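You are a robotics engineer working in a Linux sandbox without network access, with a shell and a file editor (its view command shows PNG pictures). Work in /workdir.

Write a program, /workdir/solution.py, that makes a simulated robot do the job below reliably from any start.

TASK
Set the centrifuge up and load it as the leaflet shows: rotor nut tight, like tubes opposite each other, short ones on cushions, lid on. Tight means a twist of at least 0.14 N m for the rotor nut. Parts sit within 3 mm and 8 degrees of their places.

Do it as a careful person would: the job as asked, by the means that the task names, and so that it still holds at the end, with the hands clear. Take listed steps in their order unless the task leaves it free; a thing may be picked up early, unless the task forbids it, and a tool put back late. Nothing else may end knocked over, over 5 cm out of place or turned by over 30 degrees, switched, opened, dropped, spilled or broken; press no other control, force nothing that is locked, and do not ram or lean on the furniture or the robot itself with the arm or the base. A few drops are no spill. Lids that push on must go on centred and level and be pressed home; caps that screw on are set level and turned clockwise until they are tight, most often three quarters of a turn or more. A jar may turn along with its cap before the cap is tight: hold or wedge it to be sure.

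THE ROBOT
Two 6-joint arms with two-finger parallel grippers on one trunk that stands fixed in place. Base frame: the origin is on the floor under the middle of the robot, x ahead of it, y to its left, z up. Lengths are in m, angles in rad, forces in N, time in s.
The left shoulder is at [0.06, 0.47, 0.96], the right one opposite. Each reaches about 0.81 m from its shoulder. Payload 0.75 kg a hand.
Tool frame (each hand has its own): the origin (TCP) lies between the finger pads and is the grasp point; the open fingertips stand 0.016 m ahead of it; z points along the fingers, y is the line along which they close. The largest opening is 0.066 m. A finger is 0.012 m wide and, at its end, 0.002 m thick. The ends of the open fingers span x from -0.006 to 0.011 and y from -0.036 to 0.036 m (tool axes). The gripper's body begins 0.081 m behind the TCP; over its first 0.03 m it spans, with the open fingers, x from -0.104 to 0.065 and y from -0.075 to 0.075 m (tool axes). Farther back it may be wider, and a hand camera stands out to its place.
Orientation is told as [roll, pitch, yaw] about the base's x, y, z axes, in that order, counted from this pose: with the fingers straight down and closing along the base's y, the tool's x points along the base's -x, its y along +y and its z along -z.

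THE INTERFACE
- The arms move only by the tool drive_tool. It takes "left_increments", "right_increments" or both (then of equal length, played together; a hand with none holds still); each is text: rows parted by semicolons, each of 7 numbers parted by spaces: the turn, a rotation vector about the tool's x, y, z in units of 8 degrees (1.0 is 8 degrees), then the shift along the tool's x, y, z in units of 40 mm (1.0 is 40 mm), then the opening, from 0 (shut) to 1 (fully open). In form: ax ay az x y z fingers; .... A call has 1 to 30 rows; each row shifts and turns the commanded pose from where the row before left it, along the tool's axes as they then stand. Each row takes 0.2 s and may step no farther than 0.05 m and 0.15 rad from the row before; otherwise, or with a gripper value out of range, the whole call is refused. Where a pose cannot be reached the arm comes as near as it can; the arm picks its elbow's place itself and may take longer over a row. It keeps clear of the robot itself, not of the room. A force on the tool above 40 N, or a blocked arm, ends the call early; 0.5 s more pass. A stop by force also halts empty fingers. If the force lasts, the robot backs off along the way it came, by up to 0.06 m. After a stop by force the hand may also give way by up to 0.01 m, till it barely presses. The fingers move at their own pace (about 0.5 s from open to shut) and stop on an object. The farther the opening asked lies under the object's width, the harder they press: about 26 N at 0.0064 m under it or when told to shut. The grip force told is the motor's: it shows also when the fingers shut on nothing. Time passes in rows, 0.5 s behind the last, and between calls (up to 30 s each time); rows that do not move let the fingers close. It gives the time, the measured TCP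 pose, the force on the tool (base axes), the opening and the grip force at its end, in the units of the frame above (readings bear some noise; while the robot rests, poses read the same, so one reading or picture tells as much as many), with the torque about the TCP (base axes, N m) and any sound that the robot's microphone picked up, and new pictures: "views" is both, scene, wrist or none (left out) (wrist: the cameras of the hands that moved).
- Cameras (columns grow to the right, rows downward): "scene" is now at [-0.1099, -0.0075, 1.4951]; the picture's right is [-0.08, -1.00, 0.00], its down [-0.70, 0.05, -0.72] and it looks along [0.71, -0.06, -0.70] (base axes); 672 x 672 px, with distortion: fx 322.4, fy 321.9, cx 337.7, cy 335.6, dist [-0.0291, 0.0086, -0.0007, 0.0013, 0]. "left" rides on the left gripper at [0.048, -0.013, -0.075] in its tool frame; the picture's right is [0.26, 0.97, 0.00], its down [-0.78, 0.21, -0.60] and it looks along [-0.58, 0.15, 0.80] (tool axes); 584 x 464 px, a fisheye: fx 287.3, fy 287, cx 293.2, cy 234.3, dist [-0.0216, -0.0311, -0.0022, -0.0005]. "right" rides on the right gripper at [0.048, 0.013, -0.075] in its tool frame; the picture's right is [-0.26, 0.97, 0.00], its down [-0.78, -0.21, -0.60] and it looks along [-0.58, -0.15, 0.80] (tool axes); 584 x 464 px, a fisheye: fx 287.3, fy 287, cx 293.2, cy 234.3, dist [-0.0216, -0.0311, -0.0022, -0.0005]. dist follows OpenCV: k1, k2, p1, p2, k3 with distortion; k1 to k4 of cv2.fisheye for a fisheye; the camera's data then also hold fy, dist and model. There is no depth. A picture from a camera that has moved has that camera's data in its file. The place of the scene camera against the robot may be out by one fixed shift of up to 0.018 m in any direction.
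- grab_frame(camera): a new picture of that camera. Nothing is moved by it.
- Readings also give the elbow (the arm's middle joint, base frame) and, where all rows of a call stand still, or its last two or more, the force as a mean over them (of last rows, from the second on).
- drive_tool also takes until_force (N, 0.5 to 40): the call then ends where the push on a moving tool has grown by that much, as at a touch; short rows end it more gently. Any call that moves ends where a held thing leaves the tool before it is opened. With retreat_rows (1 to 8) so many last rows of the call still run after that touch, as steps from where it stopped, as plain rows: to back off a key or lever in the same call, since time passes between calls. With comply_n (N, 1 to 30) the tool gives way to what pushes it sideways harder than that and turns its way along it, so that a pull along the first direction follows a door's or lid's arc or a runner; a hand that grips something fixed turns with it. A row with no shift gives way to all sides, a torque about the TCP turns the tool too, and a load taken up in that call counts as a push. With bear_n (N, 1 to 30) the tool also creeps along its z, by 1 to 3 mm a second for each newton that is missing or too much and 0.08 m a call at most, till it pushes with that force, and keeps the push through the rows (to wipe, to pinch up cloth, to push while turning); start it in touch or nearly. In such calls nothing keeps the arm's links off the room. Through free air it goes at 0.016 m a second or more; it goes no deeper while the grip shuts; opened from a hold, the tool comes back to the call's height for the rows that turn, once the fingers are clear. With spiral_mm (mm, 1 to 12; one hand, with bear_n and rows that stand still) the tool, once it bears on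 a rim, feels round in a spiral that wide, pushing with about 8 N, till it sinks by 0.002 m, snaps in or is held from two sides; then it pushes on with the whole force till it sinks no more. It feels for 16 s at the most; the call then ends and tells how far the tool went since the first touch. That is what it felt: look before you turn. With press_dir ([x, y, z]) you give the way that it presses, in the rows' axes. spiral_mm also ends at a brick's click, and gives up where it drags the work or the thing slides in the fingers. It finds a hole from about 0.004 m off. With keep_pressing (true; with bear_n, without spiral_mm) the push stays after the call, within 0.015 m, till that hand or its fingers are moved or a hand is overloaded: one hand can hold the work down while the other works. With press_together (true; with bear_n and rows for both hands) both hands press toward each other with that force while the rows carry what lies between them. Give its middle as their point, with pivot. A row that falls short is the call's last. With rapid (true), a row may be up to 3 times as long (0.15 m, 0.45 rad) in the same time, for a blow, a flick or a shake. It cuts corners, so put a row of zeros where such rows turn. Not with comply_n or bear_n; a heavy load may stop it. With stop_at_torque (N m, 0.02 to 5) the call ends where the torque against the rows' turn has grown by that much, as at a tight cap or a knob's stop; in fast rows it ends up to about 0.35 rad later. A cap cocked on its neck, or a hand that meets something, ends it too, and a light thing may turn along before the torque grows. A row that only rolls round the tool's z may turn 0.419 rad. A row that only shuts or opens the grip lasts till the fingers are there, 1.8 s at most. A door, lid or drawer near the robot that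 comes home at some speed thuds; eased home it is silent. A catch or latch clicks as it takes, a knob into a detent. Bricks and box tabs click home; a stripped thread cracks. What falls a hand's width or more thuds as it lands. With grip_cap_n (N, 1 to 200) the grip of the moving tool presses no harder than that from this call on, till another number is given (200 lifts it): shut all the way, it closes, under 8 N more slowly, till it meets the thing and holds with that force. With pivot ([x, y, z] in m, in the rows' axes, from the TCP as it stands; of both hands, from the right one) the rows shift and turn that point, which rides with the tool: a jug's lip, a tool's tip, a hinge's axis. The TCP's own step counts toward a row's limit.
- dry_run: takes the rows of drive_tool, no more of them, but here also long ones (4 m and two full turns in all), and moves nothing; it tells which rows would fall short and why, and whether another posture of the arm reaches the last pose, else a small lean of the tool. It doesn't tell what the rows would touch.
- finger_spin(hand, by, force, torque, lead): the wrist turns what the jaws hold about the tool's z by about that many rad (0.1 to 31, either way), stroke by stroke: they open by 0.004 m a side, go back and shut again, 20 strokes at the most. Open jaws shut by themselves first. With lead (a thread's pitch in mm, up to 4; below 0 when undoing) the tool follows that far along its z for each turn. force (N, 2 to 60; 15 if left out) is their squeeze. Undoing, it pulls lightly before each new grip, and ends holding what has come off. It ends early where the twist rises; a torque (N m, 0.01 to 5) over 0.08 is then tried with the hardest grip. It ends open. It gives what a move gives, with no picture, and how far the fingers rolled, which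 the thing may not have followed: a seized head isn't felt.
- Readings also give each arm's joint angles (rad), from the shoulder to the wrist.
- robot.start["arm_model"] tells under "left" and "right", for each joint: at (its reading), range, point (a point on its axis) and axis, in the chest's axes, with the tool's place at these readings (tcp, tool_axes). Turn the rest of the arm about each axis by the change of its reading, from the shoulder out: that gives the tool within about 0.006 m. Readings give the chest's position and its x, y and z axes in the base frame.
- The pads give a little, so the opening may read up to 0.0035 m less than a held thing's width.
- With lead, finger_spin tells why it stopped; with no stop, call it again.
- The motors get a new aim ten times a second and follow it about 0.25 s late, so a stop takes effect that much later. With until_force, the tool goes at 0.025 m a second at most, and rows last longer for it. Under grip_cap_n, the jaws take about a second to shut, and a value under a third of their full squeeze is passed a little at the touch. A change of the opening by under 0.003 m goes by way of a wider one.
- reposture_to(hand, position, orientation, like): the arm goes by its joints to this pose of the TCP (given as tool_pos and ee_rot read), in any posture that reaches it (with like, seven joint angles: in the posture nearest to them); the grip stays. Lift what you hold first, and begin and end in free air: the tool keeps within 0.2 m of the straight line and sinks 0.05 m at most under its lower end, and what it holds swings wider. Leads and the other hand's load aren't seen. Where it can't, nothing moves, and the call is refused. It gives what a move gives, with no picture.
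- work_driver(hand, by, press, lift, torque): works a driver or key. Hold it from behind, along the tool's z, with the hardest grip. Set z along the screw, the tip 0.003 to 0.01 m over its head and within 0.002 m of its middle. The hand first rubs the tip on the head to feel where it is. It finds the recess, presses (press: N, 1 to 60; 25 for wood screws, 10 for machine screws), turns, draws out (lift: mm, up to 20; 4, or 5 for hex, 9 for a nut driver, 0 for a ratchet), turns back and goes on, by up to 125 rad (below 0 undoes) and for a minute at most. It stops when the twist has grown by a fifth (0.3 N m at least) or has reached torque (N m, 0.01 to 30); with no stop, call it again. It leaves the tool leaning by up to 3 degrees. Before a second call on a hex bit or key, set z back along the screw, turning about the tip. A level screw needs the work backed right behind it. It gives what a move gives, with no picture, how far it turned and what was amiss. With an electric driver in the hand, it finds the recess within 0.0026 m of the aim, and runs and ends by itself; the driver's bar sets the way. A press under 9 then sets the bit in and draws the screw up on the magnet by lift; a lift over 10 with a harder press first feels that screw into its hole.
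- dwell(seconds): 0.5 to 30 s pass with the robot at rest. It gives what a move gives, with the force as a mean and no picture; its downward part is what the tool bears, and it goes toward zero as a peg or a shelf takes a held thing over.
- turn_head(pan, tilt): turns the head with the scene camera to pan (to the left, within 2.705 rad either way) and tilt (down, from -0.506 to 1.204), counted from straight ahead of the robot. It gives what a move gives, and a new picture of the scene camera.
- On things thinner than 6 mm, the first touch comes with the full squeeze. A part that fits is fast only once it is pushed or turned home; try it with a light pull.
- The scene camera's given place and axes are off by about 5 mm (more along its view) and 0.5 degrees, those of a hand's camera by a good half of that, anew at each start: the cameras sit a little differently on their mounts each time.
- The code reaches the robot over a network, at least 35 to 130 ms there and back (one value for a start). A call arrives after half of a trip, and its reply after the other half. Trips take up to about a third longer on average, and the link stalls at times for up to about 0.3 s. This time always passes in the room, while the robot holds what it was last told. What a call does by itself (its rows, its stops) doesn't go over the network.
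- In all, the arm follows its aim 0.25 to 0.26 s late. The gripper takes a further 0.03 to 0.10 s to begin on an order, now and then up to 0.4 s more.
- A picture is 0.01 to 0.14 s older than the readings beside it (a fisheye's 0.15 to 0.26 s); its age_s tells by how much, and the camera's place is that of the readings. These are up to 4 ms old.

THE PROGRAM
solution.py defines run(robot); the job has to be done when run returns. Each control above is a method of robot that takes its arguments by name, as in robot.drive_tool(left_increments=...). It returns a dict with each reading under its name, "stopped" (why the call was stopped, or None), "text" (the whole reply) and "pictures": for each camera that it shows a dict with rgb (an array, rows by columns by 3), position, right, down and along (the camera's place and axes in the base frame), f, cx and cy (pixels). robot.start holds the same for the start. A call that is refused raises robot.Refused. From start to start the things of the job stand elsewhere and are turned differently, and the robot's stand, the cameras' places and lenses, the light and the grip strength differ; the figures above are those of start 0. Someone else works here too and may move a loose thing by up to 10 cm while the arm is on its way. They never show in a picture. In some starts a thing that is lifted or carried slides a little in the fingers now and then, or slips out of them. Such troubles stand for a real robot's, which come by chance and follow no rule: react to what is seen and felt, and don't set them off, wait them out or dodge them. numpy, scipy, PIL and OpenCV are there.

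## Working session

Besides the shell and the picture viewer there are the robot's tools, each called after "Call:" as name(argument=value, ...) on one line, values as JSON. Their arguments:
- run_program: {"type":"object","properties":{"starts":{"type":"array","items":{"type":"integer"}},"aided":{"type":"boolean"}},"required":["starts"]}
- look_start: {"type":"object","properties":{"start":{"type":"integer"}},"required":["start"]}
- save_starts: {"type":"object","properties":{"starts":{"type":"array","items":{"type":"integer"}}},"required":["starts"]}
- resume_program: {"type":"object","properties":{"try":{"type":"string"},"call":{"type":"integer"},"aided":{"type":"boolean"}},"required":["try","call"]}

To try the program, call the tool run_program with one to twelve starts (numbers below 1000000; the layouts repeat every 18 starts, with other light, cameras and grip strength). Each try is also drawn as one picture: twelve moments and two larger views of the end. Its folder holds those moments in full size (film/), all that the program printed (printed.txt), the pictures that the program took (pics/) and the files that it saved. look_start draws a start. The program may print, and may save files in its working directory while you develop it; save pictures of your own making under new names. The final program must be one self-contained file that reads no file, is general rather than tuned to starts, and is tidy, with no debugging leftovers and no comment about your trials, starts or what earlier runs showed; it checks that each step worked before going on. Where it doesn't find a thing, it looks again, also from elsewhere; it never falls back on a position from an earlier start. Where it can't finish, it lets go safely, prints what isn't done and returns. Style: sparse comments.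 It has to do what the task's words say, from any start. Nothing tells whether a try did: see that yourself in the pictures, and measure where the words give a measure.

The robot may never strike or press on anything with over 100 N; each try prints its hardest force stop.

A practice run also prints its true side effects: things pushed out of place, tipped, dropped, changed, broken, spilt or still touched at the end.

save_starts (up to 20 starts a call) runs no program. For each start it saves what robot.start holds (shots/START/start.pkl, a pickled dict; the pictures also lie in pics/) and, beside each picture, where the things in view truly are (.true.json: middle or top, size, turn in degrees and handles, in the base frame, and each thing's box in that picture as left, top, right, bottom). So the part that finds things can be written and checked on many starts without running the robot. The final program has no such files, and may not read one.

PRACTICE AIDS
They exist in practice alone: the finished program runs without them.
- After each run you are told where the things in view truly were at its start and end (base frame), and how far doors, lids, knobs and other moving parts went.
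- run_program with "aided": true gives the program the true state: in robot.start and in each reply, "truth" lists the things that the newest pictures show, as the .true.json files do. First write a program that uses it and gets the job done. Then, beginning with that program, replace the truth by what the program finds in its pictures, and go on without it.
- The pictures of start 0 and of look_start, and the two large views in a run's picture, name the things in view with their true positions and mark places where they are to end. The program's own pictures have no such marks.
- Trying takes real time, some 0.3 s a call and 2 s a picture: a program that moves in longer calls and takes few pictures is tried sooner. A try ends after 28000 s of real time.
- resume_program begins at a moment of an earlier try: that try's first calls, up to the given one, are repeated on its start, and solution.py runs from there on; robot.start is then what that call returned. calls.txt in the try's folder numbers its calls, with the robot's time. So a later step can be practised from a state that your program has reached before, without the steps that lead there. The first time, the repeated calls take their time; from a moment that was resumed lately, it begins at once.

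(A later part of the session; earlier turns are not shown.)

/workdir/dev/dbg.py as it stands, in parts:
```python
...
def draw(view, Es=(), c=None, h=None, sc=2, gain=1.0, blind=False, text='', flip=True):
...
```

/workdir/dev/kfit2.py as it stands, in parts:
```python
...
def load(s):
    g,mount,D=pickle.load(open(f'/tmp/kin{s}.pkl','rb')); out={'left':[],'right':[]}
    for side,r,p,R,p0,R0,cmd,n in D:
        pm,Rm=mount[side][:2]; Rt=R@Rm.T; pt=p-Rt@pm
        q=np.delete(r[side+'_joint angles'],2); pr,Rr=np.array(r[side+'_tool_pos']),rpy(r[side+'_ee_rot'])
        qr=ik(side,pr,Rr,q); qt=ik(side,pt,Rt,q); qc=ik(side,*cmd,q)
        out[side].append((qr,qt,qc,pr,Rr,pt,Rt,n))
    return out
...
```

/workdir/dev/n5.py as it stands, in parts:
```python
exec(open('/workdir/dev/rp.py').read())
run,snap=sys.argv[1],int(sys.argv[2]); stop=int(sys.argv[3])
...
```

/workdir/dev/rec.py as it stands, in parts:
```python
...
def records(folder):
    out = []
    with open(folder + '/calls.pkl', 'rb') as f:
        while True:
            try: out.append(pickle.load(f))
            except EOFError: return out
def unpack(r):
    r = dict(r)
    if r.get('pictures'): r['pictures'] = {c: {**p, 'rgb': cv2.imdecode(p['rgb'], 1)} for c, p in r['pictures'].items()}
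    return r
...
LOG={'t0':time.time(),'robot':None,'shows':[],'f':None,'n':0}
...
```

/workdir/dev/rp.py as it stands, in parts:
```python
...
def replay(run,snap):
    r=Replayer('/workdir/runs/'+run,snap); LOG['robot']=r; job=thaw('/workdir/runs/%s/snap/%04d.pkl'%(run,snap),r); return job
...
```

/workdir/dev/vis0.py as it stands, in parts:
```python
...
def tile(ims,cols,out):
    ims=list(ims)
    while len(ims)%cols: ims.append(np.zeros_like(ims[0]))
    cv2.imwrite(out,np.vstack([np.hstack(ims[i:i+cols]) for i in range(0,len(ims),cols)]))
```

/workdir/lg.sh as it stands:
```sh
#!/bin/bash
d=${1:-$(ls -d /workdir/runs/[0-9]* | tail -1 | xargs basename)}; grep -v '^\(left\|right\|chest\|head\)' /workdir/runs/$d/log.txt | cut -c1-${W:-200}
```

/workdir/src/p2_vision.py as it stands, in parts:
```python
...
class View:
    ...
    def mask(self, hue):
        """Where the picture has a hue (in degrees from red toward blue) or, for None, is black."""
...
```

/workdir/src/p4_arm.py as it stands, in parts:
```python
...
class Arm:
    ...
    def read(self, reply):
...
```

```bash
cd /workdir; ls runs/033_start74 runs/033_start88 runs/033_start82; ./lg.sh 033_start88 | sed -n 25,110p
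```

```text
runs/033_start74:
calls.pkl
calls.txt
film.png
log.txt
printed.txt
show
snap
solution.py

runs/033_start82:
calls.pkl
calls.txt
film.png
log.txt
printed.txt
show
snap
solution.py

runs/033_start88:
calls.pkl
calls.txt
film.png
log.txt
printed.txt
show
snap
solution.py
 58  244 found purple tube 21 [   0.     0.    -0.   557.1 -299.3  743.1] [7.66 0.7 ]
 58  245 found purple tube 21 [  -0.     0.     0.   558.5 -378.5  744.6] [4.61 0.9 ]
 58  249 found green tube 21 [  -0.     0.     0.   604.  -196.2  740.8] [8.3  0.67]
 58  249 found green tube 21 [  0.    0.   -0.  648.  -22.9 737.9] [8.04 0.8 ]
 58  256 found cushion 21 [  0.3  -2.2  -0.  562.1 454.9 743.2] [4.06 0.91]
 58  256 found cushion 21 [  0.6  -1.8   0.1 516.9 425.1 743.6] [2.96 0.94]
 58  256 machine [  0.    0.    0.  442.3 -28.4 740. ] [array([ 0. ,  1.1, -0.9]), array([-0. , -1.1, -0.6])]
 58  256 snapshot 257
 58  263 room ['damp', 'gree'] 67 0,0:138.3 -20,0:110.3 -38,0:75.5 -55,0:31.5 -67,0:18.7 -20,-28:43.7 -38,-28:26.5 -55,-28:16.6 -67,-28:13.6 -> [-67.32 -28.     0.  ] 2
 58  272 slide left 3.7 [130.5 -75.3  10.4 395.   14.7 819.1] [0.79 0.76 1.33 0.56 0.89 2.43]
 59  304 slide right 2.8 [-123.1  -94.5    4.5  436.2  -92.9  820. ] [0.64 0.84 1.13 0.45 1.27 2.29]
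 62  317    push -3 2 [ 8.2 -4.8 -1.4]
 63  318    push -3 4 [6.8 6.3 1.4]
 64  319    push 0 3 [10.9 -4.9 -0.8]
 65  320    push 0 5 [7.3 6.7 1.7]
 66  322    push 2 3 [15.  -5.3 -1.5]
 67  323    push 2 7 [6.5 7.  1.1]
 68  324    push 3 4 [16.8  0.   7.2]
 69  325    push 5 8 [6.9 9.4 2.4]
 70  327    push 6 8 [20.1 -5.4 -1. ]
 71  328    push 6 8 [ 7.8 11.4  1.8]
 72  329    push 7 8 [22.  -1.1  8.9]
 73  331    push 11 9 [6.4 8.9 4.2]
 74  332    push 13 13 [20.3  1.1  1.4]
 75  334    push 14 10 [ 8.2 10.8  5.4]
 76  336    push 20 12 [18.9  1.2  3.4]
 77  337    push 21 11 [ 9.4 10.8  2. ]
 78  338    push 27 12 [20.3  2.3  3.9]
 79  340    push 27 11 [ 9.6 12.   3.3]
 80  341    push 33 12 [21.2 -0.7  3.7]
 81  342    push 33 12 [10.5 12.5  3. ]
 82  344    push 38 12 [21.8  0.4  8.1]
 83  345    push 38 13 [11.2 13.4  3.4]
 84  347    push 44 12 [21.9  3.8  5.7]
 85  348    push 45 14 [12.5 13.2  4.7]
 86  350    push 50 12 [22.5 -0.6  1.9]
 87  352 TEXT left stopped (left hand): the arm was blocked (hand on something outside); the commanded pose is now the measured one ['stops so far: 1', 'stopped (left hand): the arm was blocked (hand 
 96  371 relocate 1.0 [  0.3  -0.2   0.5 -38.3 -10.6   0.2]
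 96  380 options clear [(np.float64(51.1), 'l', 'damper ring', [0.346, 0.461, 0.74]), (np.float64(4.3), 'r', 'green tube', [0.526, -0.519, 0.74])]
 98  395 far green tube right 0.94 0.96 73 [  0.    0.    0.  647.2 -22.4 740. ] [-0.8  0.5  2.1]
 98  395   grip 3.3 [  50.5 -121.9  -23.5   46.4    0.    47.3] [ 0.62  1.15  0.74  0.32  0.4  -0.43]
100  401   near 0.85 73 [ 0.9  0.2 -0.2] [  0.    0.   -0.  648.2 -22.3 739.8]
100  401    settle [ -0.2   0.3  -0.1 -17.6   1.9 -18.5] [-6.5 -4.2  2.5]
101  402    settle [  0.2  -0.3   0.  -13.7  -0.7 -10.3] [-7.6 -5.3  2.1]
102  403    settle [ 0.3 -0.7 -0.1 -9.3 -1.3 -5. ] [-4.5 -4.   2.5]
103  404    settle [ 0.3 -0.6  0.1 -2.1 -0.7 -0.4] [2.9 1.  0.6]
104  405    settle [ 0.1 -0.   0.   0.5 -0.2  0.4] [-8.7 -6.1  2.1]
105  406   shut 15.0 [ 0.1  0.1 -0.1 -0.1  0.3 -0.6]
106  411 place green tube 0.2 [-0.44  0.62  1.76  1.08  1.04 -2.23]
110  427   held 0.57 [53, 53] [-1.  -2.1  1.3 -0.8 -0.2 -0.6] to seat [ 2.7 -0.2 15.3  2.9  0.7 21.5]
110  427    lower [ 2.7 -0.6] [ 2.9  0.7 21.5] [ 1.5 -0.3  1.6] 0
111  429    lower [ 0.4 -0.2] [ 1.4  1.9 17. ] [ 4.6 -2.4 -2.4] 0
112  430    lower [ 0.  -0.3] [ 1.1  0.2 13.2] [1.4 0.  0.9] 0
113  431    lower [ 0.1 -0.1] [-0.   0.6  8.5] [-1.7  0.1  2.4] 0
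114  433    lower [0.  0.1] [-1.1  0.6  2.5] [-5.   1.8  1.8] 0
115  434    lower [ 0.1 -0.2] [0.7 0.6 2.4] [-4.9  1.7  5.3] 2
118  438 snapshot 439
118  448 options clear [(np.float64(51.1), 'l', 'damper ring', [0.346, 0.461, 0.74]), (np.float64(55.1), 'l', 'sleeve', [0.626, 0.281, 0.74])]
118  448 TROUBLE no hand can get at the damper ring
120  459 found damper ring 1 [  0.2   0.9  -0.  607.1  41.5 740. ] [0.98 1.  ]
120  467 options clear [(np.float64(51.5), 'l', 'damper ring', [0.346, 0.461, 0.74]), (np.float64(55.5), 'l', 'sleeve', [0.626, 0.281, 0.74])]
120  467 TROUBLE no hand can get at the damper ring
122  476 found damper ring 1 [  0.9   0.7   0.1 606.9  42.3 740. ] [0.97 1.  ]
122  486 options clear [(np.float64(52.1), 'l', 'damper ring', [0.346, 0.461, 0.74]), (np.float64(56.0), 'l', 'sleeve', [0.626, 0.281, 0.74])]
122  486 TROUBLE no hand can get at the damper ring
168  608 found damper ring 23 [  0.6   0.7  -0.  607.2  42.  740. ] [10.4  1. ]
168  616 options clear [(np.float64(51.4), 'l', 'damper ring', [0.346, 0.461, 0.74]), (np.float64(55.3), 'l', 'sleeve', [0.626, 0.281, 0.74])]
168  616 TROUBLE no hand can get at the damper ring
170  629 found damper ring 1 [  0.    1.4  -0.  607.8  41.  740. ] [0.98 0.99]
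170  636 options clear [(np.float64(50.4), 'l', 'damper ring', [0.466, 0.481, 0.74]), (np.float64(54.1), 'l', 'sleeve', [0.626, 0.281, 0.74])]
170  636 TROUBLE no hand can get at the damper ring
172  643 found damper ring 1 [ -0.2   1.3   0.  606.9  41.5 740. ] [0.98 0.99]
172  649 options clear [(np.float64(49.6), 'l', 'damper ring', [0.346, 0.461, 0.74]), (np.float64(53.5), 'l', 'sleeve', [0.626, 0.281, 0.74])]
172  649 TROUBLE no hand can get at the damper ring
219  764 found damper ring 23 [  0.4   1.1   0.1 607.   42.2 740.4] [11.95  0.99]
219  769 options clear [(np.float64(50.0), 'l', 'damper ring', [0.346, 0.461, 0.74]), (np.float64(53.9), 'l', 'sleeve', [0.626, 0.281, 0.74])]
219  769 TROUBLE no hand can get at the damper ring
221  780 found damper ring 1 [  0.1   0.9  -0.1 607.   42.  740. ] [0.98 0.99]
221  785 options clear [(np.float64(48.1), 'l', 'damper ring', [0.346, 0.461, 0.74]), (np.float64(52.0), 'l', 'sleeve', [0.626, 0.281, 0.74])]
221  785 TROUBLE no hand can get at the damper ring
223  791 found damper ring 1 [ -0.1   1.4   0.  606.9  42.1 740. ] [0.98 0.99]
223  795 options clear [(np.float64(48.3), 'l', 'damper ring', [0.346, 0.461, 0.74]), (np.float64(52.2), 'l', 'sleeve', [0.626, 0.281, 0.74])]
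223  795 TROUBLE no hand can get at the damper ring
223  795 STOPPED Traceback (most recent call last):
  File "solution.py", line 2316, in run
    stage()
```

```bash
cd /workdir; ./lg.sh 033_start74 | sed -n 12,150p
```

```text
 37  166 bearing right 0.99 267 [ 0.  -0.2 -0.1 -0.8 -0.3  1. ]
 59  220 found rotor 21 [ -0.    0.4 -29.1 413.8 386.5 744.5] [5.31 0.86]
 59  229 found sleeve 21 [  0.6  -0.3  -0.  693.3 531.1 740.2] [5.18 0.87]
 59  229 found sleeve 21 [  0.7   0.3  -0.  606.7 517.2 741.6] [4.59 0.89]
 59  229 found sleeve 21 [  0.1  -0.3   0.  649.6  35.  740.2] [4.43 0.89]
 59  229 found sleeve 21 [  0.8   0.2  -0.1 267.5 371.6 745.3] [3.6  0.84]
 59  230 found sleeve 21 [  1.6   1.5  -0.1 544.2 359.7 744.5] [3.56 0.71]
 59  230 found sleeve 21 [  5.8  -0.1  -0.  379.8 506.7 742.8] [2.34 0.78]
 59  231 found damper ring 21 [  1.9  -0.4   0.  618.4 269.2 740.6] [8.25 0.97]
 59  237 found lid 21 [  -0.4    0.2   -0.2  419.6 -212.   743.5] [3.59 0.78]
 59  244 found yellow tube 21 [   0.    -0.    -0.   566.7 -150.3  744.1] [10.77  0.91]
 59  244 found yellow tube 21 [  -0.    -0.    -0.   567.5 -230.4  743.6] [8.48 0.73]
 59  247 found purple tube 21 [  -0.    -0.    -0.   567.  -189.2  743.5] [8.58 0.81]
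 59  247 found purple tube 21 [  -0.    -0.    -0.   568.1 -270.4  744.1] [6.48 0.75]
 59  250 found green tube 21 [   0.    -0.     0.   694.3 -315.1  739.7] [7.16 0.95]
 59  250 found green tube 21 [  -0.     0.    -0.   745.5 -256.3  741.2] [6.11 0.84]
 59  255 found cushion 21 [  2.3   0.3   0.4 592.3 454.9 740.7] [2.19 1.  ]
 59  255 found cushion 21 [-100.9   41.8  100.9  455.2  259.7  752.1] [0.92 0.5 ]
 59  255 machine [  0.    0.   -3.6 461.9  59.5 740. ] [array([0.2, 0.7, 1.2]), array([-0.2, -0.7,  0. ])]
 59  255 snapshot 256
 59  258 room ['slee'] 87 0,0:38.8 -20,0:20.0 -38,0:16.5 -55,0:6.8 -20,28:17.9 -> [-55.   0.   0.] 1
 59  270 slide left 2.1 [139.  -80.3   7.3 431.  116.4 820.3] [0.67 0.66 1.46 0.37 0.93 2.48]
 60  292 slide right 2.9 [-106.5 -106.5  -10.4  434.6    1.2  818.8] [0.73 0.99 0.86 0.55 1.25 2.13]
 63  304    push -3 0 [ 7.3 -5.3 -1.5]
 64  306    push -1 3 [7.2 6.9 0. ]
 65  307    push 0 4 [ 9.7 -7.4 -0.5]
 66  308    push 1 5 [11.5  8.7  0.2]
 67  310    push 3 7 [11.3 -9.1 -1. ]
 68  311    push 4 8 [15.7  9.7  0.2]
 69  312    push 6 9 [ 15.5 -11.2   0.2]
 70  314    push 7 12 [17.7 11.2  3. ]
 71  315    push 10 12 [14.2 -9.7  1.4]
 72  316    push 14 14 [13.2  6.5  3.9]
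 73  317    push 16 13 [14.3 -9.9  2.2]
 74  318    push 20 14 [13.   7.   3.7]
 75  320    push 22 13 [15.8 -9.7  1.8]
 76  321    push 27 14 [12.8  6.1  5.5]
 77  324    push 30 13 [14.3 -8.4  2.6]
 78  325    push 35 14 [14.1  6.6  3.7]
 79  327    push 39 13 [15.4 -7.   3.7]
 80  328    push 44 14 [ 9.3  8.4 -5.8]
 81  330    push 46 13 [17.5 -7.4  2.8]
 82  331    push 50 15 [14.8  7.   6.2]
 83  333    push 56 13 [14.5 -6.7  4.3]
 84  334    push 61 14 [11.3  6.6  4.8]
 92  354 relocate 0.98 [ -0.6  -0.3   0.2 -54.4  -3.4  -0.4]
 92  357 options clear [(np.float64(2.0), 'l', 'sleeve', [0.523, 0.56, 0.74])]
 94  367 far sleeve left 0.87 0.96 103 [  0.7   0.9   0.  648.7  35.5 740. ] [-0.9  0.5 -0.2]
 94  367   grip 2.1 [ -50.5 -121.9   23.5   51.2    0.    51.4] [ 0.62  1.13  0.76  0.3   0.44 -0.46]
 96  373   near 0.82 83 [ 2.1 -1.9 -1.2] [  0.3   0.4   0.  650.8  33.6 738.8]
 96  373    settle [ -0.   -0.2  -0.1 -22.3  -1.6 -23. ] [0.5 0.6 1.1]
 97  374    settle [  0.1   0.1   0.1 -15.1   0.3 -12.9] [-8.7  5.1  0.6]
 98  375    settle [-0.2 -0.2  0.1 -7.4 -1.2 -5.5] [-1.6  1.3  1.2]
 99  376    settle [ 0.1  0.1  0.  -0.1  0.7 -0.4] [-7.6  5.1  1.4]
100  377   shut 22.4 [ 0.2  0.1  0.1  1.1 -2.2  0.4]
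101  381 place sleeve 0.2 [-0.49  0.74  1.47  0.81  1.33 -2.23]
105  398   held 0.79 [66, 66] [ 1.1  0.9 -1.3 -1.7  0.8 -0.2] to seat [ -0.2   2.1 -30.2  -0.4   2.4  25.1]
105  398    lower [-0.8  1.9] [-0.4  2.4 25.1] [0.9 0.7 1.6] 0
106  400    lower [ 0.2 -0. ] [ 1.1  0.3 20.4] [ 4.6  2.2 -2.5] 0
107  401    lower [ 0.3 -0.1] [ 0.6  0.3 15. ] [1.1 0.1 0.8] 0
108  403    lower [ 0.1 -0.1] [ 0.2 -0.   8.6] [-4.1 -2.   2.1] 0
109  404    lower [ 0.2 -0.2] [0.8 0.4 3.5] [-4.1 -0.8  1.7] 0
110  405    lower [-0.  -0.1] [ 0.7 -0.4  0.8] [-4.  -1.2  5.4] 1
111  406    lower [-0.1 -0.2] [ 1.1 -0.7  0.8] [-3.9 -0.5  7.8] 3
114  411 snapshot 411
114  416 slide left 2.2 [ 118.  -118.    43.2  434.8  117.8  818.8] [0.71 0.52 1.78 0.46 0.38 1.81]
116  426 slide right 2.2 [-118.  -118.   -43.2  434.7    1.2  818.8] [0.86 0.73 1.38 0.18 0.56 2.31]
119  436    push -1 3 [-7.4  2.1  2.2]
120  438    push 1 4 [-5.6 -3.9  1. ]
121  439    push 2 3 [-12.1   1.7   4.5]
122  440    push 3 5 [-7.  -2.8  2.4]
123  441    push 4 4 [-14.5   0.8   6.3]
124  443    push 4 6 [-10.4  -2.8   4. ]
125  444    push 6 4 [-18.1   0.    6.9]
126  445    push 6 7 [-7.9  1.9  3.2]
127  446    push 7 5 [-23.2  -1.2   6.9]
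128  447    push 7 7 [-12.4   0.4   4.3]
129  448    push 8 6 [-19.6  -5.2   5.3]
130  450    push 10 8 [-15.5   0.2   5.4]
131  451    push 10 8 [-26.1  -2.7   8.8]
132  452    push 14 10 [-16.    1.8   6.2]
133  453    push 15 13 [-13.7 -11.8   1.4]
134  455    push 17 11 [-12.7   5.6   4.5]
135  456    push 19 13 [-24.7  -4.2  12.5]
136  457    push 21 14 [-10.2   8.5  -0.3]
137  458    push 24 15 [-17.9  -9.8   5.9]
138  460    push 26 14 [-15.2   6.1   5.2]
139  461    push 28 14 [-17.8 -10.5   5.3]
140  462    push 30 14 [-14.7   8.    5.2]
141  463    push 32 15 [-21.3 -10.5   6.6]
142  465    push 34 15 [-16.4   6.3   5.2]
143  467    push 36 15 [-20.4 -10.3   6.2]
144  468    push 37 14 [-14.2   7.3   5.6]
145  469    push 39 14 [-21.2 -11.    6.4]
146  471 TEXT left stopped (left hand): the arm was blocked (hand on something outside); the commanded pose is now the measured one ['stops so far: 1', 'stopped (left hand): the arm was blocked (hand 
154  485 relocate 1.0 [ 0.2  0.1 -0.9 24.7  3.2 -0.4]
154  485 snapshot 486
154  487 options damper ring [0.62 0.27 0.74] [(np.float64(0.3), 'l', 'damper ring', [0.432, 0.061, 0.782])]
157  500   tray 0.78 [-0.  -0.  -0.4  0.5  2.7  0. ]
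157  500 far damper ring left 0.99 0.97 74 [  0.7   0.7  -0.  618.5 270.2 740. ] [ 0.1  1.  -0.6]
157  501   grip 0.3 [ -21.6 -163.7    2.8    5.8    0.    19.3] [ 0.38  0.96  1.07 -0.09  0.87  0.1 ]
159  506   near 0.00 74 [-0.2 -0.   0.6] [  0.6   0.5  -0.  618.2 270.2 740.6]
159  506 TROUBLE the damper ring is not where it was
163  515 found damper ring 1 [ -0.3  -0.1  -0.  602.4 355.5 740. ] [1.   0.96]
163  516 options damper ring [0.6  0.35 0.74] [(np.float64(0.2), 'l', 'damper ring', [0.432, 0.061, 0.782])]
165  524   tray 0.54 [-0.   0.   0.5 -0.7 -1.7  0. ]
165  525 far damper ring left 1.00 0.97 74 [ -0.    0.   -0.  601.9 356.  740. ] [-0.5  0.6 -0. ]
165  525   grip 0.2 [ -22.2 -168.6    1.9    5.    -0.    19.1] [ 0.23  0.87  1.25 -0.03  0.85 -0.08]
167  530   near 0.86 74 [ 0.2 -0.6  0.6] [ -1.3   0.5  -0.1 602.  355.5 740.6]
167  530    settle [ -0.1  -0.5  -0.2  -8.    0.1 -28.6] [ 2.3 -0.9  2. ]
168  531    settle [  0.3  -0.1  -0.3  -4.1   1.3 -20.1] [ 1.4 -1.4  1.6]
169  532    settle [  0.2  -0.    0.   -2.1   0.  -10.5] [2.4 0.5 0.7]
170  533    settle [ 0.2  0.2  0.1  0.3 -0.4 -0.8] [ 0.6 -0.5  1.3]
171  534   shut 34.1 [ 0.2 -0.1 -0.4  0.2  0.3  0.5]
172  538 place damper ring 0.0 [ 0.86  0.67  1.16 -0.04  1.14 -0.05]
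177  555   anchor land left 0.96 219 [ 0.2 -0.  -0.1  0.5  1.1  0.4]
177  555   anchor land right 1.0 274 [ 0.1  0.1 -0.2  0.7  0.7 -0.3]
177  556   held 0.86 [55, 19] [ 0.7  1.6 -0.1 -0.2  0.4 -0.4] to seat [  0.5   0.8 -29.9  -0.7   1.3  91.4]
177  556    lower [0.3 0.9] [-0.7  1.3 91.4] [ 0.2 -0.4  2.3] 0
178  557    lower [-0.1 -0.1] [ 0.9 -0.9 88.4] [ 2.6 -3.1  0.1] 1
179  559    lower [ 0.1 -0.3] [ 1.3  0.2 82.1] [ 1.9 -0.1  1. ] 0
180  560    lower [ 0. -0.] [ 0.5  0.2 74.6] [ 1.1 -1.   1.9] 0
181  561    lower [-0.  0.] [ 0.6 -0.1 68.2] [1.2 0.7 1.2] 0
182  562    lower [-0.1 -0.2] [ 0.2 -0.2 63.2] [ 0.9 -0.9  2.6] 0
183  563    lower [0.1 0.2] [-1.   0.6 56.4] [-1.4  1.7  0.1] 0
184  564    lower [0.2 0.8] [-1.8  1.4 50. ] [-1.8  1.8  0. ] 0
185  566    lower [ 0.1 -0.2] [ 1.2 -0.9 47.4] [-0.9  0.2  4.7] 1
186  567    lower [-0.1 -0.1] [ 0.9 -0.8 46.6] [-0.7  0.1  8.5] 4
187  568     up [ 1.2  0.5 48.8] [1.5 0. ]
188  570    coax dam 0 V1 0.4 [ 2.1 -1.1  1.7] [1.5 0. ] [-2.3  1.6  9.2]
189  571     up [-1.   1.6 47.5] [-1.2  1.1]
190  573    coax dam 1 V1 0.4 [-0.2  0.3 -2.2] [-1.2  1.1] [ 0.7 -0.8  0.8]
191  575     up [ 0.3 -1.2 50.5] [ 0.2 -1.8]
192  576    coax dam 2 V1 0.4 [ 1.4 -2.4  1.6] [ 0.2 -1.8] [-2.1  1.6 14.3]
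195  581   anchor land left 0.99 167 [-0.   0.   0.   0.1 -0.  -0.4]
195  581   anchor land right 1.0 245 [ 0.  -0.   0.   0.2  0.4  0.2]
195  582   held 0.85 [56, 15] [ 0.7 -0.4 -0.1  0.2  0.1 -0.1] to seat [ -1.2  -0.2 -20.2   1.7  -1.6  47.8]
195  582 blocked 0
196  584 place damper ring 0.0 [ 0.87  0.65  1.18 -0.06  1.11 -0.04]
```

```bash
cd /workdir; ./lg.sh 033_start74 | sed -n 150,400p | grep -v "lower\|settle\|anchor" | tail -50; cat runs/033_start74/printed.txt | tail -40 | cut -c1-300; ./lg.sh 033_start74 | head -12
```

```text
196  584 place damper ring 0.0 [ 0.87  0.65  1.18 -0.06  1.11 -0.04]
201  597   held 0.89 [55, 20] [-0.6  0.8  0.1 -0.2 -0.1 -0.1] to seat [  0.7   0.1 -29.9   1.1  -0.2  88.7]
218  620   slid 0.68 0.69 [-0.2 -0.1  0.  -0.  -0.   0. ]
218  620   held 0.68 [57, 18] [-0.1 -1.9  0.  -0.   0.3  0.8] to seat [ -0.7  -1.7 -29.8   1.1  -0.    1.1]
223  629   after 0.61 [74, 74] [-0.3 -0.6 -0.   0.4 -0.1  0.9] [ 0.24 -0.09  0.9 ]
223  629 snapshot 630
223  629 snapshot 630
223  630 options rotor [0.41 0.39 0.74] [(np.float64(0.2), 'l', 'rotor', [0.432, 0.061, 0.792])]
225  636 gone cushion [-100.9   41.8  100.9  455.2  259.7  752.1]
225  637 far rotor left 0.93 0.91 278 [ -0.2   0.4 -29.2 413.2 387.6 743.6] [-0.6  1.1 -0.9]
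225  637   grip 0.2 [  45.3 -169.2   -2.     6.7    0.    45.4] [ 0.26  0.37  2.08 -0.08  0.61  0.26]
227  643   near 0.87 239 [ 0.3 -0.2  0.7] [  0.2   0.4 -29.1 413.5 387.3 744.4]
231  647   shut 34.6 [-0.   0.1 -0.1  0.3  0.   0.4]
232  650 place rotor 0.1 [ 0.85  0.72  0.96 -0.02  1.38 -0.32]
236  662   held 0.84 [193] [-0.3 -0.   0.2  0.1  0.3 -0.3] to seat [   0.5   -0.1 -120.1   -0.2    0.8   76.1]
236  662   watched 0.82 [126] [ 0.4 -0.1 -0.1  0.2 -0.7  0.2] to seat [   0.7   -0.6 -120.2   -0.9    1.    76.3]
251  684   held 0.87 [194, 171] [ 0.1 -0.  -0.   0.1  0.  -0.2] to seat [  -0.1   -0.2 -120.1   -0.1    0.1    0.5]
256  692   after 0.83 [248, 275] [ 0.  -0.3 -0.1  0.3  0.3  0.4] [0.06 0.32 0.42]
256  692 snapshot 692
256  692 snapshot 692
312  821 STOPPED Traceback (most recent call last):
  File "solution.py", line 2316, in run
    stage()
    ~~~~~^^
  File "solution.py", line 2298, in work
    self.steps[0][1]()
    ~~~~~~~~~~~~~~~~^^
  File "solution.py", line 2266, in fit_nut
    nut, = self.fill(Seat(NUT, rotor, move(0, 0, HUB_TOP + 0.0072), (0.009,), -0.003, 0.0045))
           ~~~~~~~~~^^^^^^^^^^^^^^^^^^^^^^^^^^^^^^^^^^^^^^^^^^^^^^^^^^^^^^^^^^^^^^^^^^^^^^^^^^
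  File "solution.py", line 2171, in fill
    self.persist(step, lambda: all(seat.part for seat in seats), 3 * len(seats) + 7)
    ~~~~~~~~~~~~^^^^^^^^^^^^^^^^^^^^^^^^^^^^^^^^^^^^^^^^^^^^^^^^^^^^^^^^^^^^^^^^^^^^
  File "solution.py", line 1985, in persist
    step()
    ~~~~^^
  File "solution.py", line 2164, in step
    self.hunt(kind)
    ~~~~~~~~~^^^^^^
  File "solution.py", line 1593, in hunt
    raise Missing('the %s was not found' % kind.name)
<run_path>.Missing: the rotor nut was not found

312  821 end: 312 calls 82 pics, 822 s, 687 s waiting
the damper ring is not where it was
Stopped: the rotor nut was not found
Not done: rotor nut, sleeves, cushions, tubes, lid
  7   26 bearing left 0.99 276 [ -0.6  -0.1   3.7 -17.8  -5.3   2. ]
  9   35 bearing left 0.98 260 [ 1.  -0.3  0.1  6.9  0.7  1.2]
 13   51 bearing left 0.99 274 [ 0.4  0.3  0.1 -1.  -0.4 -0.3]
 15   59 bearing left 0.94 286 [-0.   0.2  0.2 -1.8  1.9 -0.4]
 18   71 bearing left 0.96 287 [-0.1  0.  -0.  -0.1 -0.2  1.2]
 21   88 bearing left 0.98 293 [-0.1  0.2  0.  -1.2 -0.6 -0.3]
 25  107 bearing right 0.99 259 [ 2.   0.5 -1.1 -8.9  8.7 10.1]
 28  125 bearing right 0.98 293 [-0.1  0.1  0.2 -0.2  0.2 -0. ]
 31  140 bearing right 0.98 317 [ 0.  -0.1  0.3 -0.   0.2  0.4]
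 33  150 bearing right 0.99 270 [-0.1  0.4 -0.2 -2.9 -0.2  0. ]
 35  160 bearing right 0.99 293 [-0.1  0.  -0.1 -0.6  0.1  0.4]
 37  166 bearing right 0.99 267 [ 0.  -0.2 -0.1 -0.8 -0.3  1. ]
```

View /workdir/runs/033_start74/film.png

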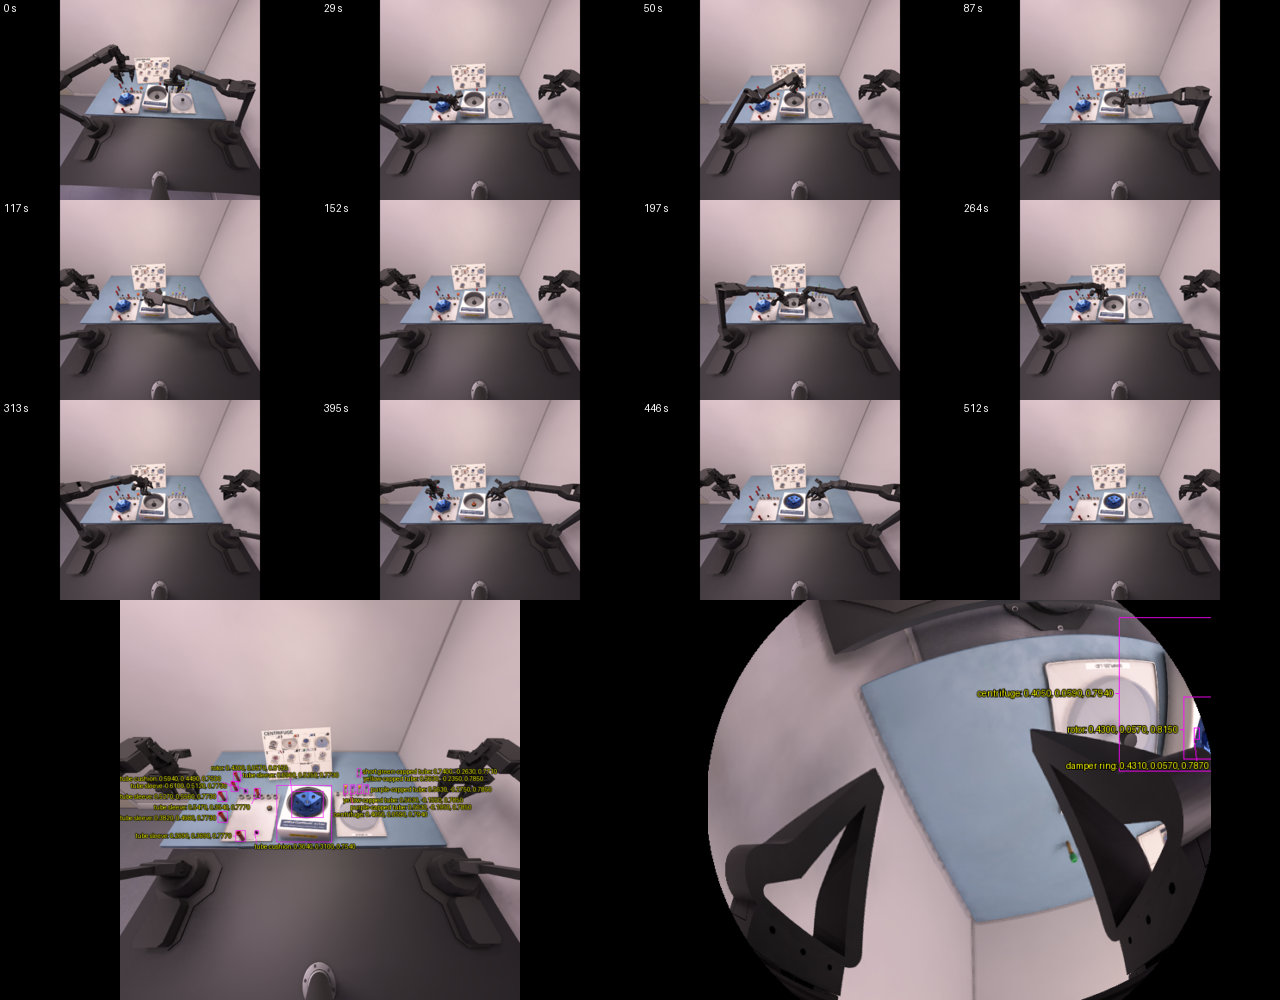

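```bash
cd /workdir; cat dev/ld.py; cat dev/raw.py; cat > dev/n74.py <<'E'
exec(open('/workdir/dev/ld.py').read())
R=records('runs/033_start74')
for n,(name,kw,r) in enumerate(R):
    if r.get('truth'):
        t=[(t['name'],t['centre'],t.get('tilt'),t.get('box')) for t in r['truth'] if 'nut' in t['name']]
        if t: print(n,name,kw if name=='grab_frame' else '',t)
print([ (t['name'],t['centre']) for t in R[0][2]['truth']])
E
python3 dev/n74.py | cut -c1-1500
```

```text
import glob, os
for f in sorted(glob.glob('/workdir/'+os.environ.get('SRC','src')+'/p*.py'))+['/workdir/dev/dbg.py','/workdir/dev/rec.py']: exec(compile(open(f).read(),f,'exec'))
# raw.py RUN n... : raw pictures at call numbers, upscaled crop
exec(open('/workdir/dev/ld.py').read())
R=records(glob.glob('/workdir/runs/'+sys.argv[1]+'*')[0]); ims=[]
crop=[int(x) for x in os.environ['C'].split(',')] if 'C' in os.environ else None
for n in sys.argv[2:]:
    r=unpack(R[int(n)][2])
    for c,p in (r.get('pictures') or {}).items():
        v=View(p); v.rgb=p['rgb'].astype(np.float32)
        ims.append(draw(v,c=crop[:2],h=crop[2],sc=320/crop[2],text='%s %s'%(n,c),gain=1.3) if crop else draw(v,sc=1.1,text='%s %s'%(n,c),gain=1.3))
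    if os.environ.get('T'):
        for t in r.get('truth') or []:
            if os.environ['T'] in t['name']: print(n,{k:v for k,v in t.items() if k not in('box','handles')})
tile(ims,min(len(ims),3))
[('centrifuge', [0.435, 0.057, 0.794]), ('damper ring', [0.619, 0.264, 0.745]), ('rotor', [0.415, 0.384, 0.767]), ('tube sleeve', [0.696, 0.525, 0.773]), ('yellow-capped tube', [0.563, -0.155, 0.785]), ('tube sleeve', [0.547, 0.354, 0.777]), ('purple-capped tube', [0.563, -0.275, 0.785]), ('tube sleeve', [0.61, 0.512, 0.773]), ('tube cushion', [0.304, 0.31, 0.754]), ('short green-capped tube', [0.74, -0.263, 0.771]), ('tube sleeve', [0.647, 0.029, 0.773]), ('yellow-capped tube', [0.563, -0.235, 0.785]), ('tube sleeve', [0.382, 0.498, 0.773]), ('purple-capped tube', [0.563, -0.195, 0.785]), ('tube sleeve', [0.269, 0.369, 0.777]), ('tube cushion', [0.594, 0.449, 0.75])]
```

```bash
cd /workdir; ls shots; ls runs | grep -E "start(2|20|38|56|74|92)$"; for r in $(ls runs | grep -E "start(2|20|38|56|74|92)$"); do echo $r; grep -h "found rotor nut\|far rotor nut\| machine " runs/$r/log.txt | cut -c1-150; done; python3 - <<'E'
import json,glob
for s in (2,20,38,56):
    for f in glob.glob(f'/workdir/shots/{s}/pics/*.true.json'):
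        print(f,[(t['name'],t['centre']) for t in json.load(open(f))['things'] if 'nut' in t['name'] or 'lid' in t['name'] or 'centrifuge'==t['name']])
E
grep -h "found rotor nut" runs/03[0-3]*/log.txt | cut -c1-150
```

```text
0
1
10
11
12
13
14
15
16
17
2
3
4
5
6
7
8
9
005_start2
010_start2
021_start2
029_start20
031_start56
033_start74
005_start2
010_start2
 57 machine [  0.    0.   -3.8 461.9  58.5 740. ] [array([ 0.2, -0. ,  0.3]), array([-0.2,  0. , -1. ])]
021_start2
 57 machine [  0.    0.   -3.8 462.1  58.4 740. ] [array([0.2, 0.1, 0.5]), array([-0.2, -0.1, -1.1])]
029_start20
 56  221 machine [  0.    0.   -3.7 463.3  59.3 740. ] [array([0.2, 0.7, 0.6]), array([-0.2, -0.7, -0.3])]
235  550 far rotor nut left 1.00 1.00 87 [ -0.5  -0.5   0.5 457.2 277.7 742.7] [ 1.9  1.2 -0.3]
031_start56
 61  333 machine [  0.    0.   -3.7 461.9  59.  740. ] [array([0.2, 0.6, 1.1]), array([-0.2, -0.6, -0.5])]
226  687 far rotor nut left 1.00 0.96 87 [  0.1  -1.   -0.  455.7 277.1 742.3] [-0.2  1.3  0.4]
033_start74
 59  255 machine [  0.    0.   -3.6 461.9  59.5 740. ] [array([0.2, 0.7, 1.2]), array([-0.2, -0.7,  0. ])]
/workdir/shots/2/pics/000_scene.true.json [('centrifuge', [0.435, 0.057, 0.794])]
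/workdir/shots/2/pics/000_right.true.json [('centrifuge', [0.435, 0.057, 0.794])]
/workdir/shots/2/pics/000_left.true.json [('centrifuge', [0.435, 0.057, 0.794])]
 58  256 found rotor nut 21 [  0.4   0.2  -0.  569.7 232.4 743.2] [3.87 0.87]
 59  262 found rotor nut 21 [ -0.   -0.2  -0.  451.4 359.3 739.4] [3.26 0.86]
 58  260 found rotor nut 21 [ -0.6  -0.4   0.  445.7 290.8 740.3] [2.18 0.74]
 57  246 found rotor nut 21 [  1.3  -0.2  -0.  373.  394.2 740.3] [2.61 0.77]
 56  216 found rotor nut 21 [  1.4  -0.3  -0.  320.4 318.8 744.9] [1.81 0.89]
 58  229 found rotor nut 21 [  0.4  -0.2   0.  647.  162.2 736.3] [6.16 0.53]
 58  252 found rotor nut 21 [  1.1  -0.1   0.  262.2 303.1 740.5] [3.32 0.79]
 58  239 found rotor nut 21 [  1.   -0.    0.1 663.2 233.4 743.5] [3.13 0.82]
 58  252 found rotor nut 21 [  0.1   0.3  -0.  372.3 393.2 738.3] [1.42 0.7 ]grep: runs/005_start2/log.txt: No such file or directory
```

```bash
cd /workdir; grep -n "grab_frame" runs/033_start74/calls.txt | head -60 | cut -c1-80 | tr '\n' ';'; C=300,350,110 python3 dev/raw.py 033_start74 0 4
```

```text
2:2 1.8 s grab_frame;4:4 4.0 s grab_frame;7:7 12.3 s grab_frame;9:9 20.4 s grab_frame;13:13 36.9 s grab_frame;15:15 43.1 s grab_frame;18:18 52.6 s grab_frame;21:21 65.0 s grab_frame;25:25 77.5 s grab_frame;28:28 89.0 s grab_frame;31:31 102.0 s grab_frame;33:33 107.5 s grab_frame;35:35 113.0 s grab_frame;37:37 116.7 s grab_frame;39:39 120.3 s grab_frame;41:41 122.5 s grab_frame;43:43 124.6 s grab_frame;45:45 127.3 s grab_frame;47:47 129.6 s grab_frame;50:50 137.7 s grab_frame;52:52 140.0 s grab_frame;54:54 142.3 s grab_frame;56:56 145.1 s grab_frame;58:58 147.6 s grab_frame;92:92 217.6 s grab_frame;94:94 226.8 s grab_frame;96:96 231.0 s grab_frame;103:103 243.1 s grab_frame;105:105 245.4 s grab_frame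;154:154 306.9 s grab_frame;157:157 316.9 s grab_frame;159:159 320.2 s grab_frame;163:163 328.2 s grab_frame;165:165 333.9 s grab_frame;167:167 337.3 s grab_frame;176:176 352.3 s grab_frame;177:177 352.4 s grab_frame;194:194 366.3 s grab_frame;195:195 366.4 s grab_frame;200:200 373.3 s grab_frame;201:201 373.3 s grab_frame;217:217 385.6 s grab_frame;218:218 385.7 s grab_frame;222:222 390.2 s grab_frame;223:223 390.3 s grab_frame;225:225 394.6 s grab_frame;227:227 398.2 s grab_frame;235:235 409.6 s grab_frame;236:236 409.7 s grab_frame;250:250 420.2 s grab_frame;251:251 420.3 s grab_frame;255:255 424.6 s grab_frame;256:256 424.6 s grab_frame;258:258 430.2 s grab_frame;260:260 432.2 s grab_frame;262:262 434.5 s grab_frame;264:264 437.2 s grab_frame;266:266 439.7 s grab_frame;268:268 442.2 s grab_frame;270:270 446.4 s grab_frame;
```

```bash
cd /workdir; ls runs/033_start74/snap; sed -n 256,312p runs/033_start74/calls.txt | grep -n "grab" | cut -c1-60 | tr '\n' ';'; python3 dev/raw.py 033_start74 56 58 264 266 268 225; cat dev/rp.py | head -30
```

```text
0059.pkl
0114.pkl
0154.pkl
0223.pkl
0256.pkl
1:256 424.6 s grab_frame;3:258 430.2 s grab_frame;5:260 432.2 s grab_frame;7:262 434.5 s grab_frame;9:264 437.2 s grab_frame;11:266 439.7 s grab_frame;13:268 442.2 s grab_frame;15:270 446.4 s grab_frame;17:272 450.2 s grab_frame;19:274 452.5 s grab_frame;21:276 454.7 s grab_frame;23:278 457.4 s grab_frame;25:280 459.7 s grab_frame;27:282 462.4 s grab_frame;29:284 467.6 s grab_frame;31:286 471.2 s grab_frame;33:288 473.5 s grab_frame;35:290 475.8 s grab_frame;37:292 478.8 s grab_frame;39:294 481.1 s grab_frame;41:296 483.8 s grab_frame;43:298 487.5 s grab_frame;45:300 491.7 s grab_frame;47:302 494.0 s grab_frame;49:304 498.1 s grab_frame;51:306 500.4 s grab_frame;53:308 504.4 s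 grab_frame;55:310 507.1 s grab_frame;57:312 511.7 s grab_frame;exec(open('/workdir/dev/ld.py').read())
def replay(run,snap):
    r=Replayer('/workdir/runs/'+run,snap); LOG['robot']=r; job=thaw('/workdir/runs/%s/snap/%04d.pkl'%(run,snap),r); return job
show=lambda *a:0
snapshot=lambda *a:0
```

View /workdir/v/a.png

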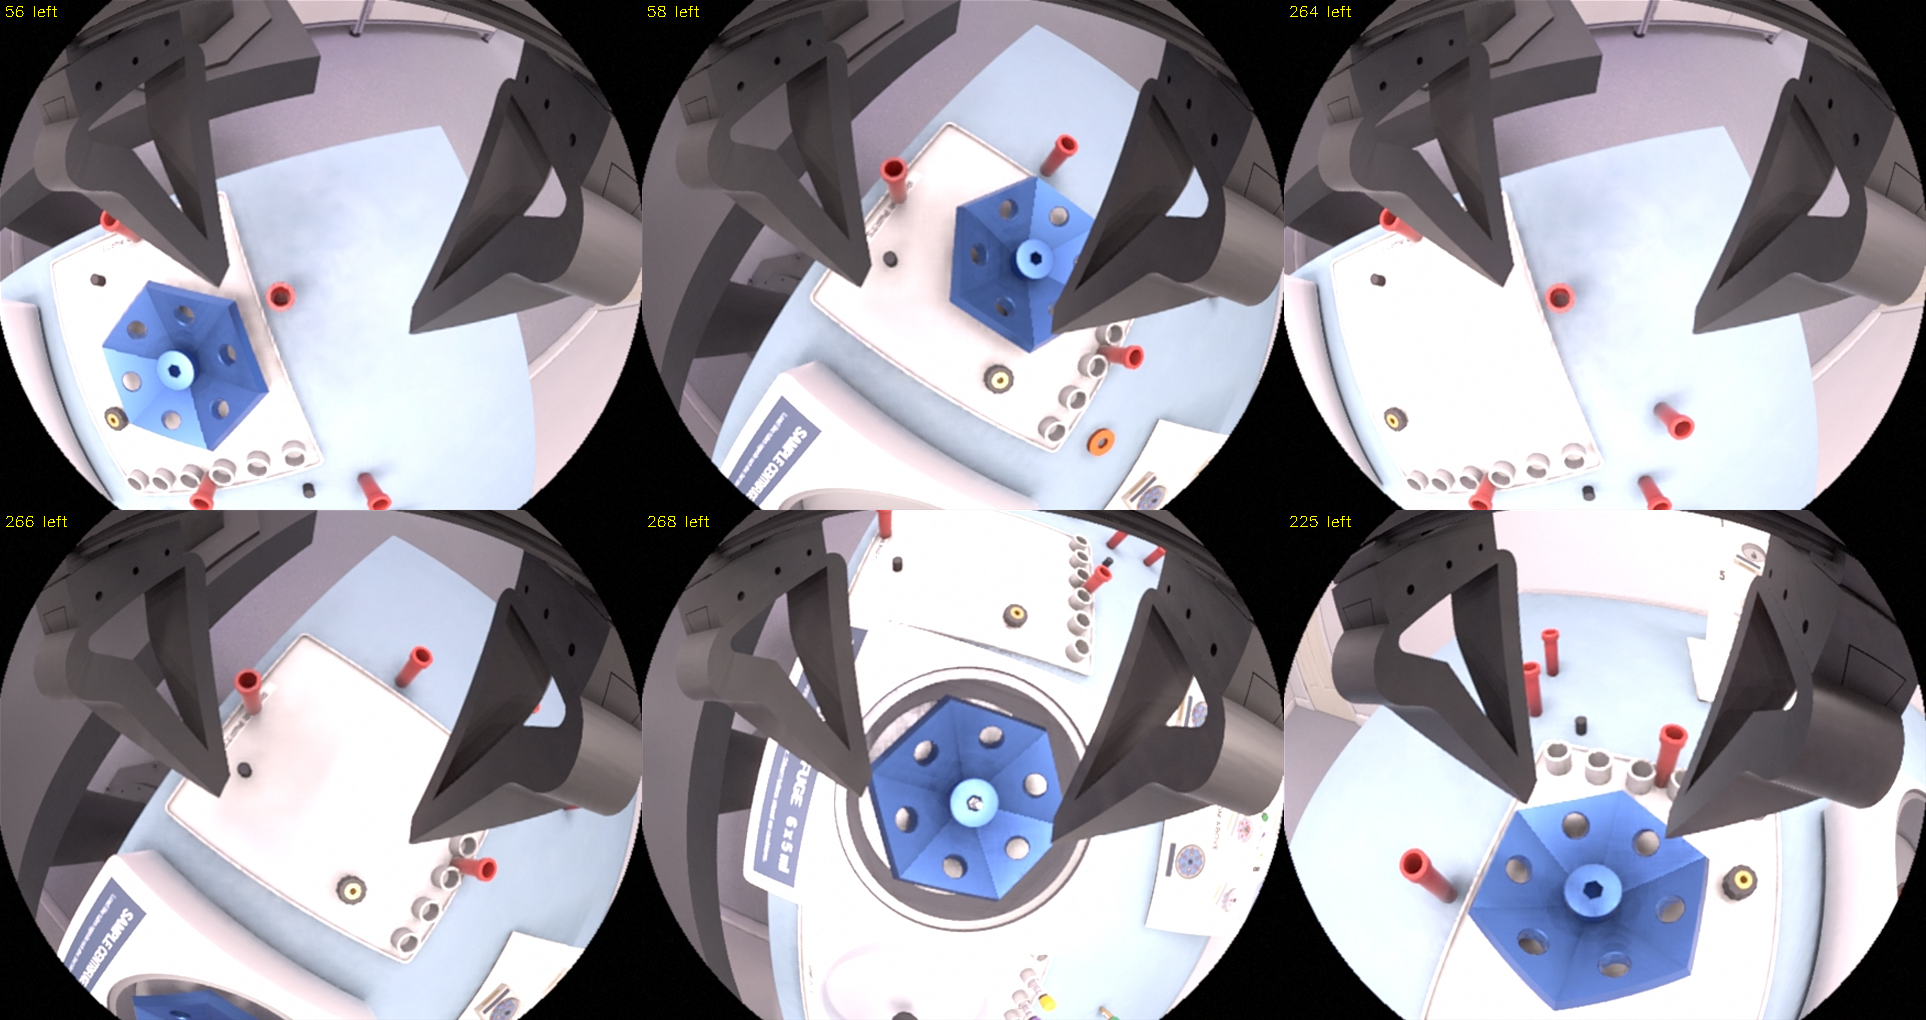

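```bash
cd /workdir; cat > dev/n74.py <<'E'
exec(open('/workdir/dev/rp.py').read())
job=replay('033_start74',256); R=LOG['robot'].log; ims=[]
print(job.arms[0].white, job.arms[1].white)
for n,c in ((264,(113,420)),(266,(351,890-510)),(268,(1016-642,615-510)),(225,(1741-1284,883-510)),(58,(999-642,379))):
    p=unpack(R[n][2])['pictures']['left']; v=View(p,job.arms[0].white)
    u=np.array([584-c[0]/1.1,464-c[1]/1.1]).astype(int)
    m=v.mask(None); g=v.rgb.max(2)
    print(n); print(g[u[1]-16:u[1]+17:2,u[0]-16:u[0]+17:2].astype(int)) if n in (266,) else 0
    v.blind=m.astype(np.uint8); ims.append(draw(v,c=u,h=40,sc=4,blind=True)); ims.append(draw(v,sc=0.69,blind=True))
    print(np.percentile(g[u[1]-16:u[1]+17,u[0]-16:u[0]+17],[2,10,20,50,90]))
tile(ims,4)
E
python3 dev/n74.py
```

```text
[1.05 0.97 0.98] [1.05 0.96 0.99]
264
[100.39 127.93 162.17 262.46 263.43]
266
[[263 263 263 263 263 263 263 262 262 263 263 263 263 262 263 263 263]
 [263 263 263 263 262 259 229 189 216 232 237 257 262 262 262 263 263]
 [263 263 263 256 220 181 135 121 128 127 128 190 242 253 255 261 262]
 [263 262 259 189 123 124 128 135 137 132 124 116 155 216 249 256 261]
 [262 260 211 128 127 160 218 245 245 213 150 129 120 136 225 247 252]
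 [262 244 140 122 171 251 262 255 260 262 235 146 127 104 184 237 242]
 [262 223 123 129 232 262 228 160 197 260 259 180 133 110 141 227 241]
 [261 213 127 153 249 255 164 127 153 247 262 197 133 109  98 189 238]
 [255 169 124 146 247 259 186 130 174 257 258 178 134 105  91 178 236]
 [259 187 121 134 231 263 255 237 255 263 230 143 130 101 113 205 235]
 [263 234 139 127 165 239 261 262 260 231 157 130 109  86 121 215 236]
 [262 254 154 117 126 145 171 174 164 141 129 121  91  88 148 226 238]
 [263 261 225 150 116 120 122 127 128 122 114  94  86 138 208 235 240]
 [263 263 260 240 182 113  97 110 105  90  89  96 121 191 225 237 244]
 [263 263 261 255 242 203 150 140 125 104 129 175 201 221 234 243 250]
 [263 263 262 259 253 249 235 229 213 195 198 219 228 234 242 250 256]
 [262 263 262 262 259 254 249 243 240 241 234 236 239 243 250 256 260]]
[ 90.75 120.6  129.33 223.26 263.05]
268
[ 87.64 124.29 154.28 261.27 263.38]
225
[ 64.03  91.87 110.67 148.24 262.67]
58
[ 88.6  114.34 124.98 217.94 262.92]
```

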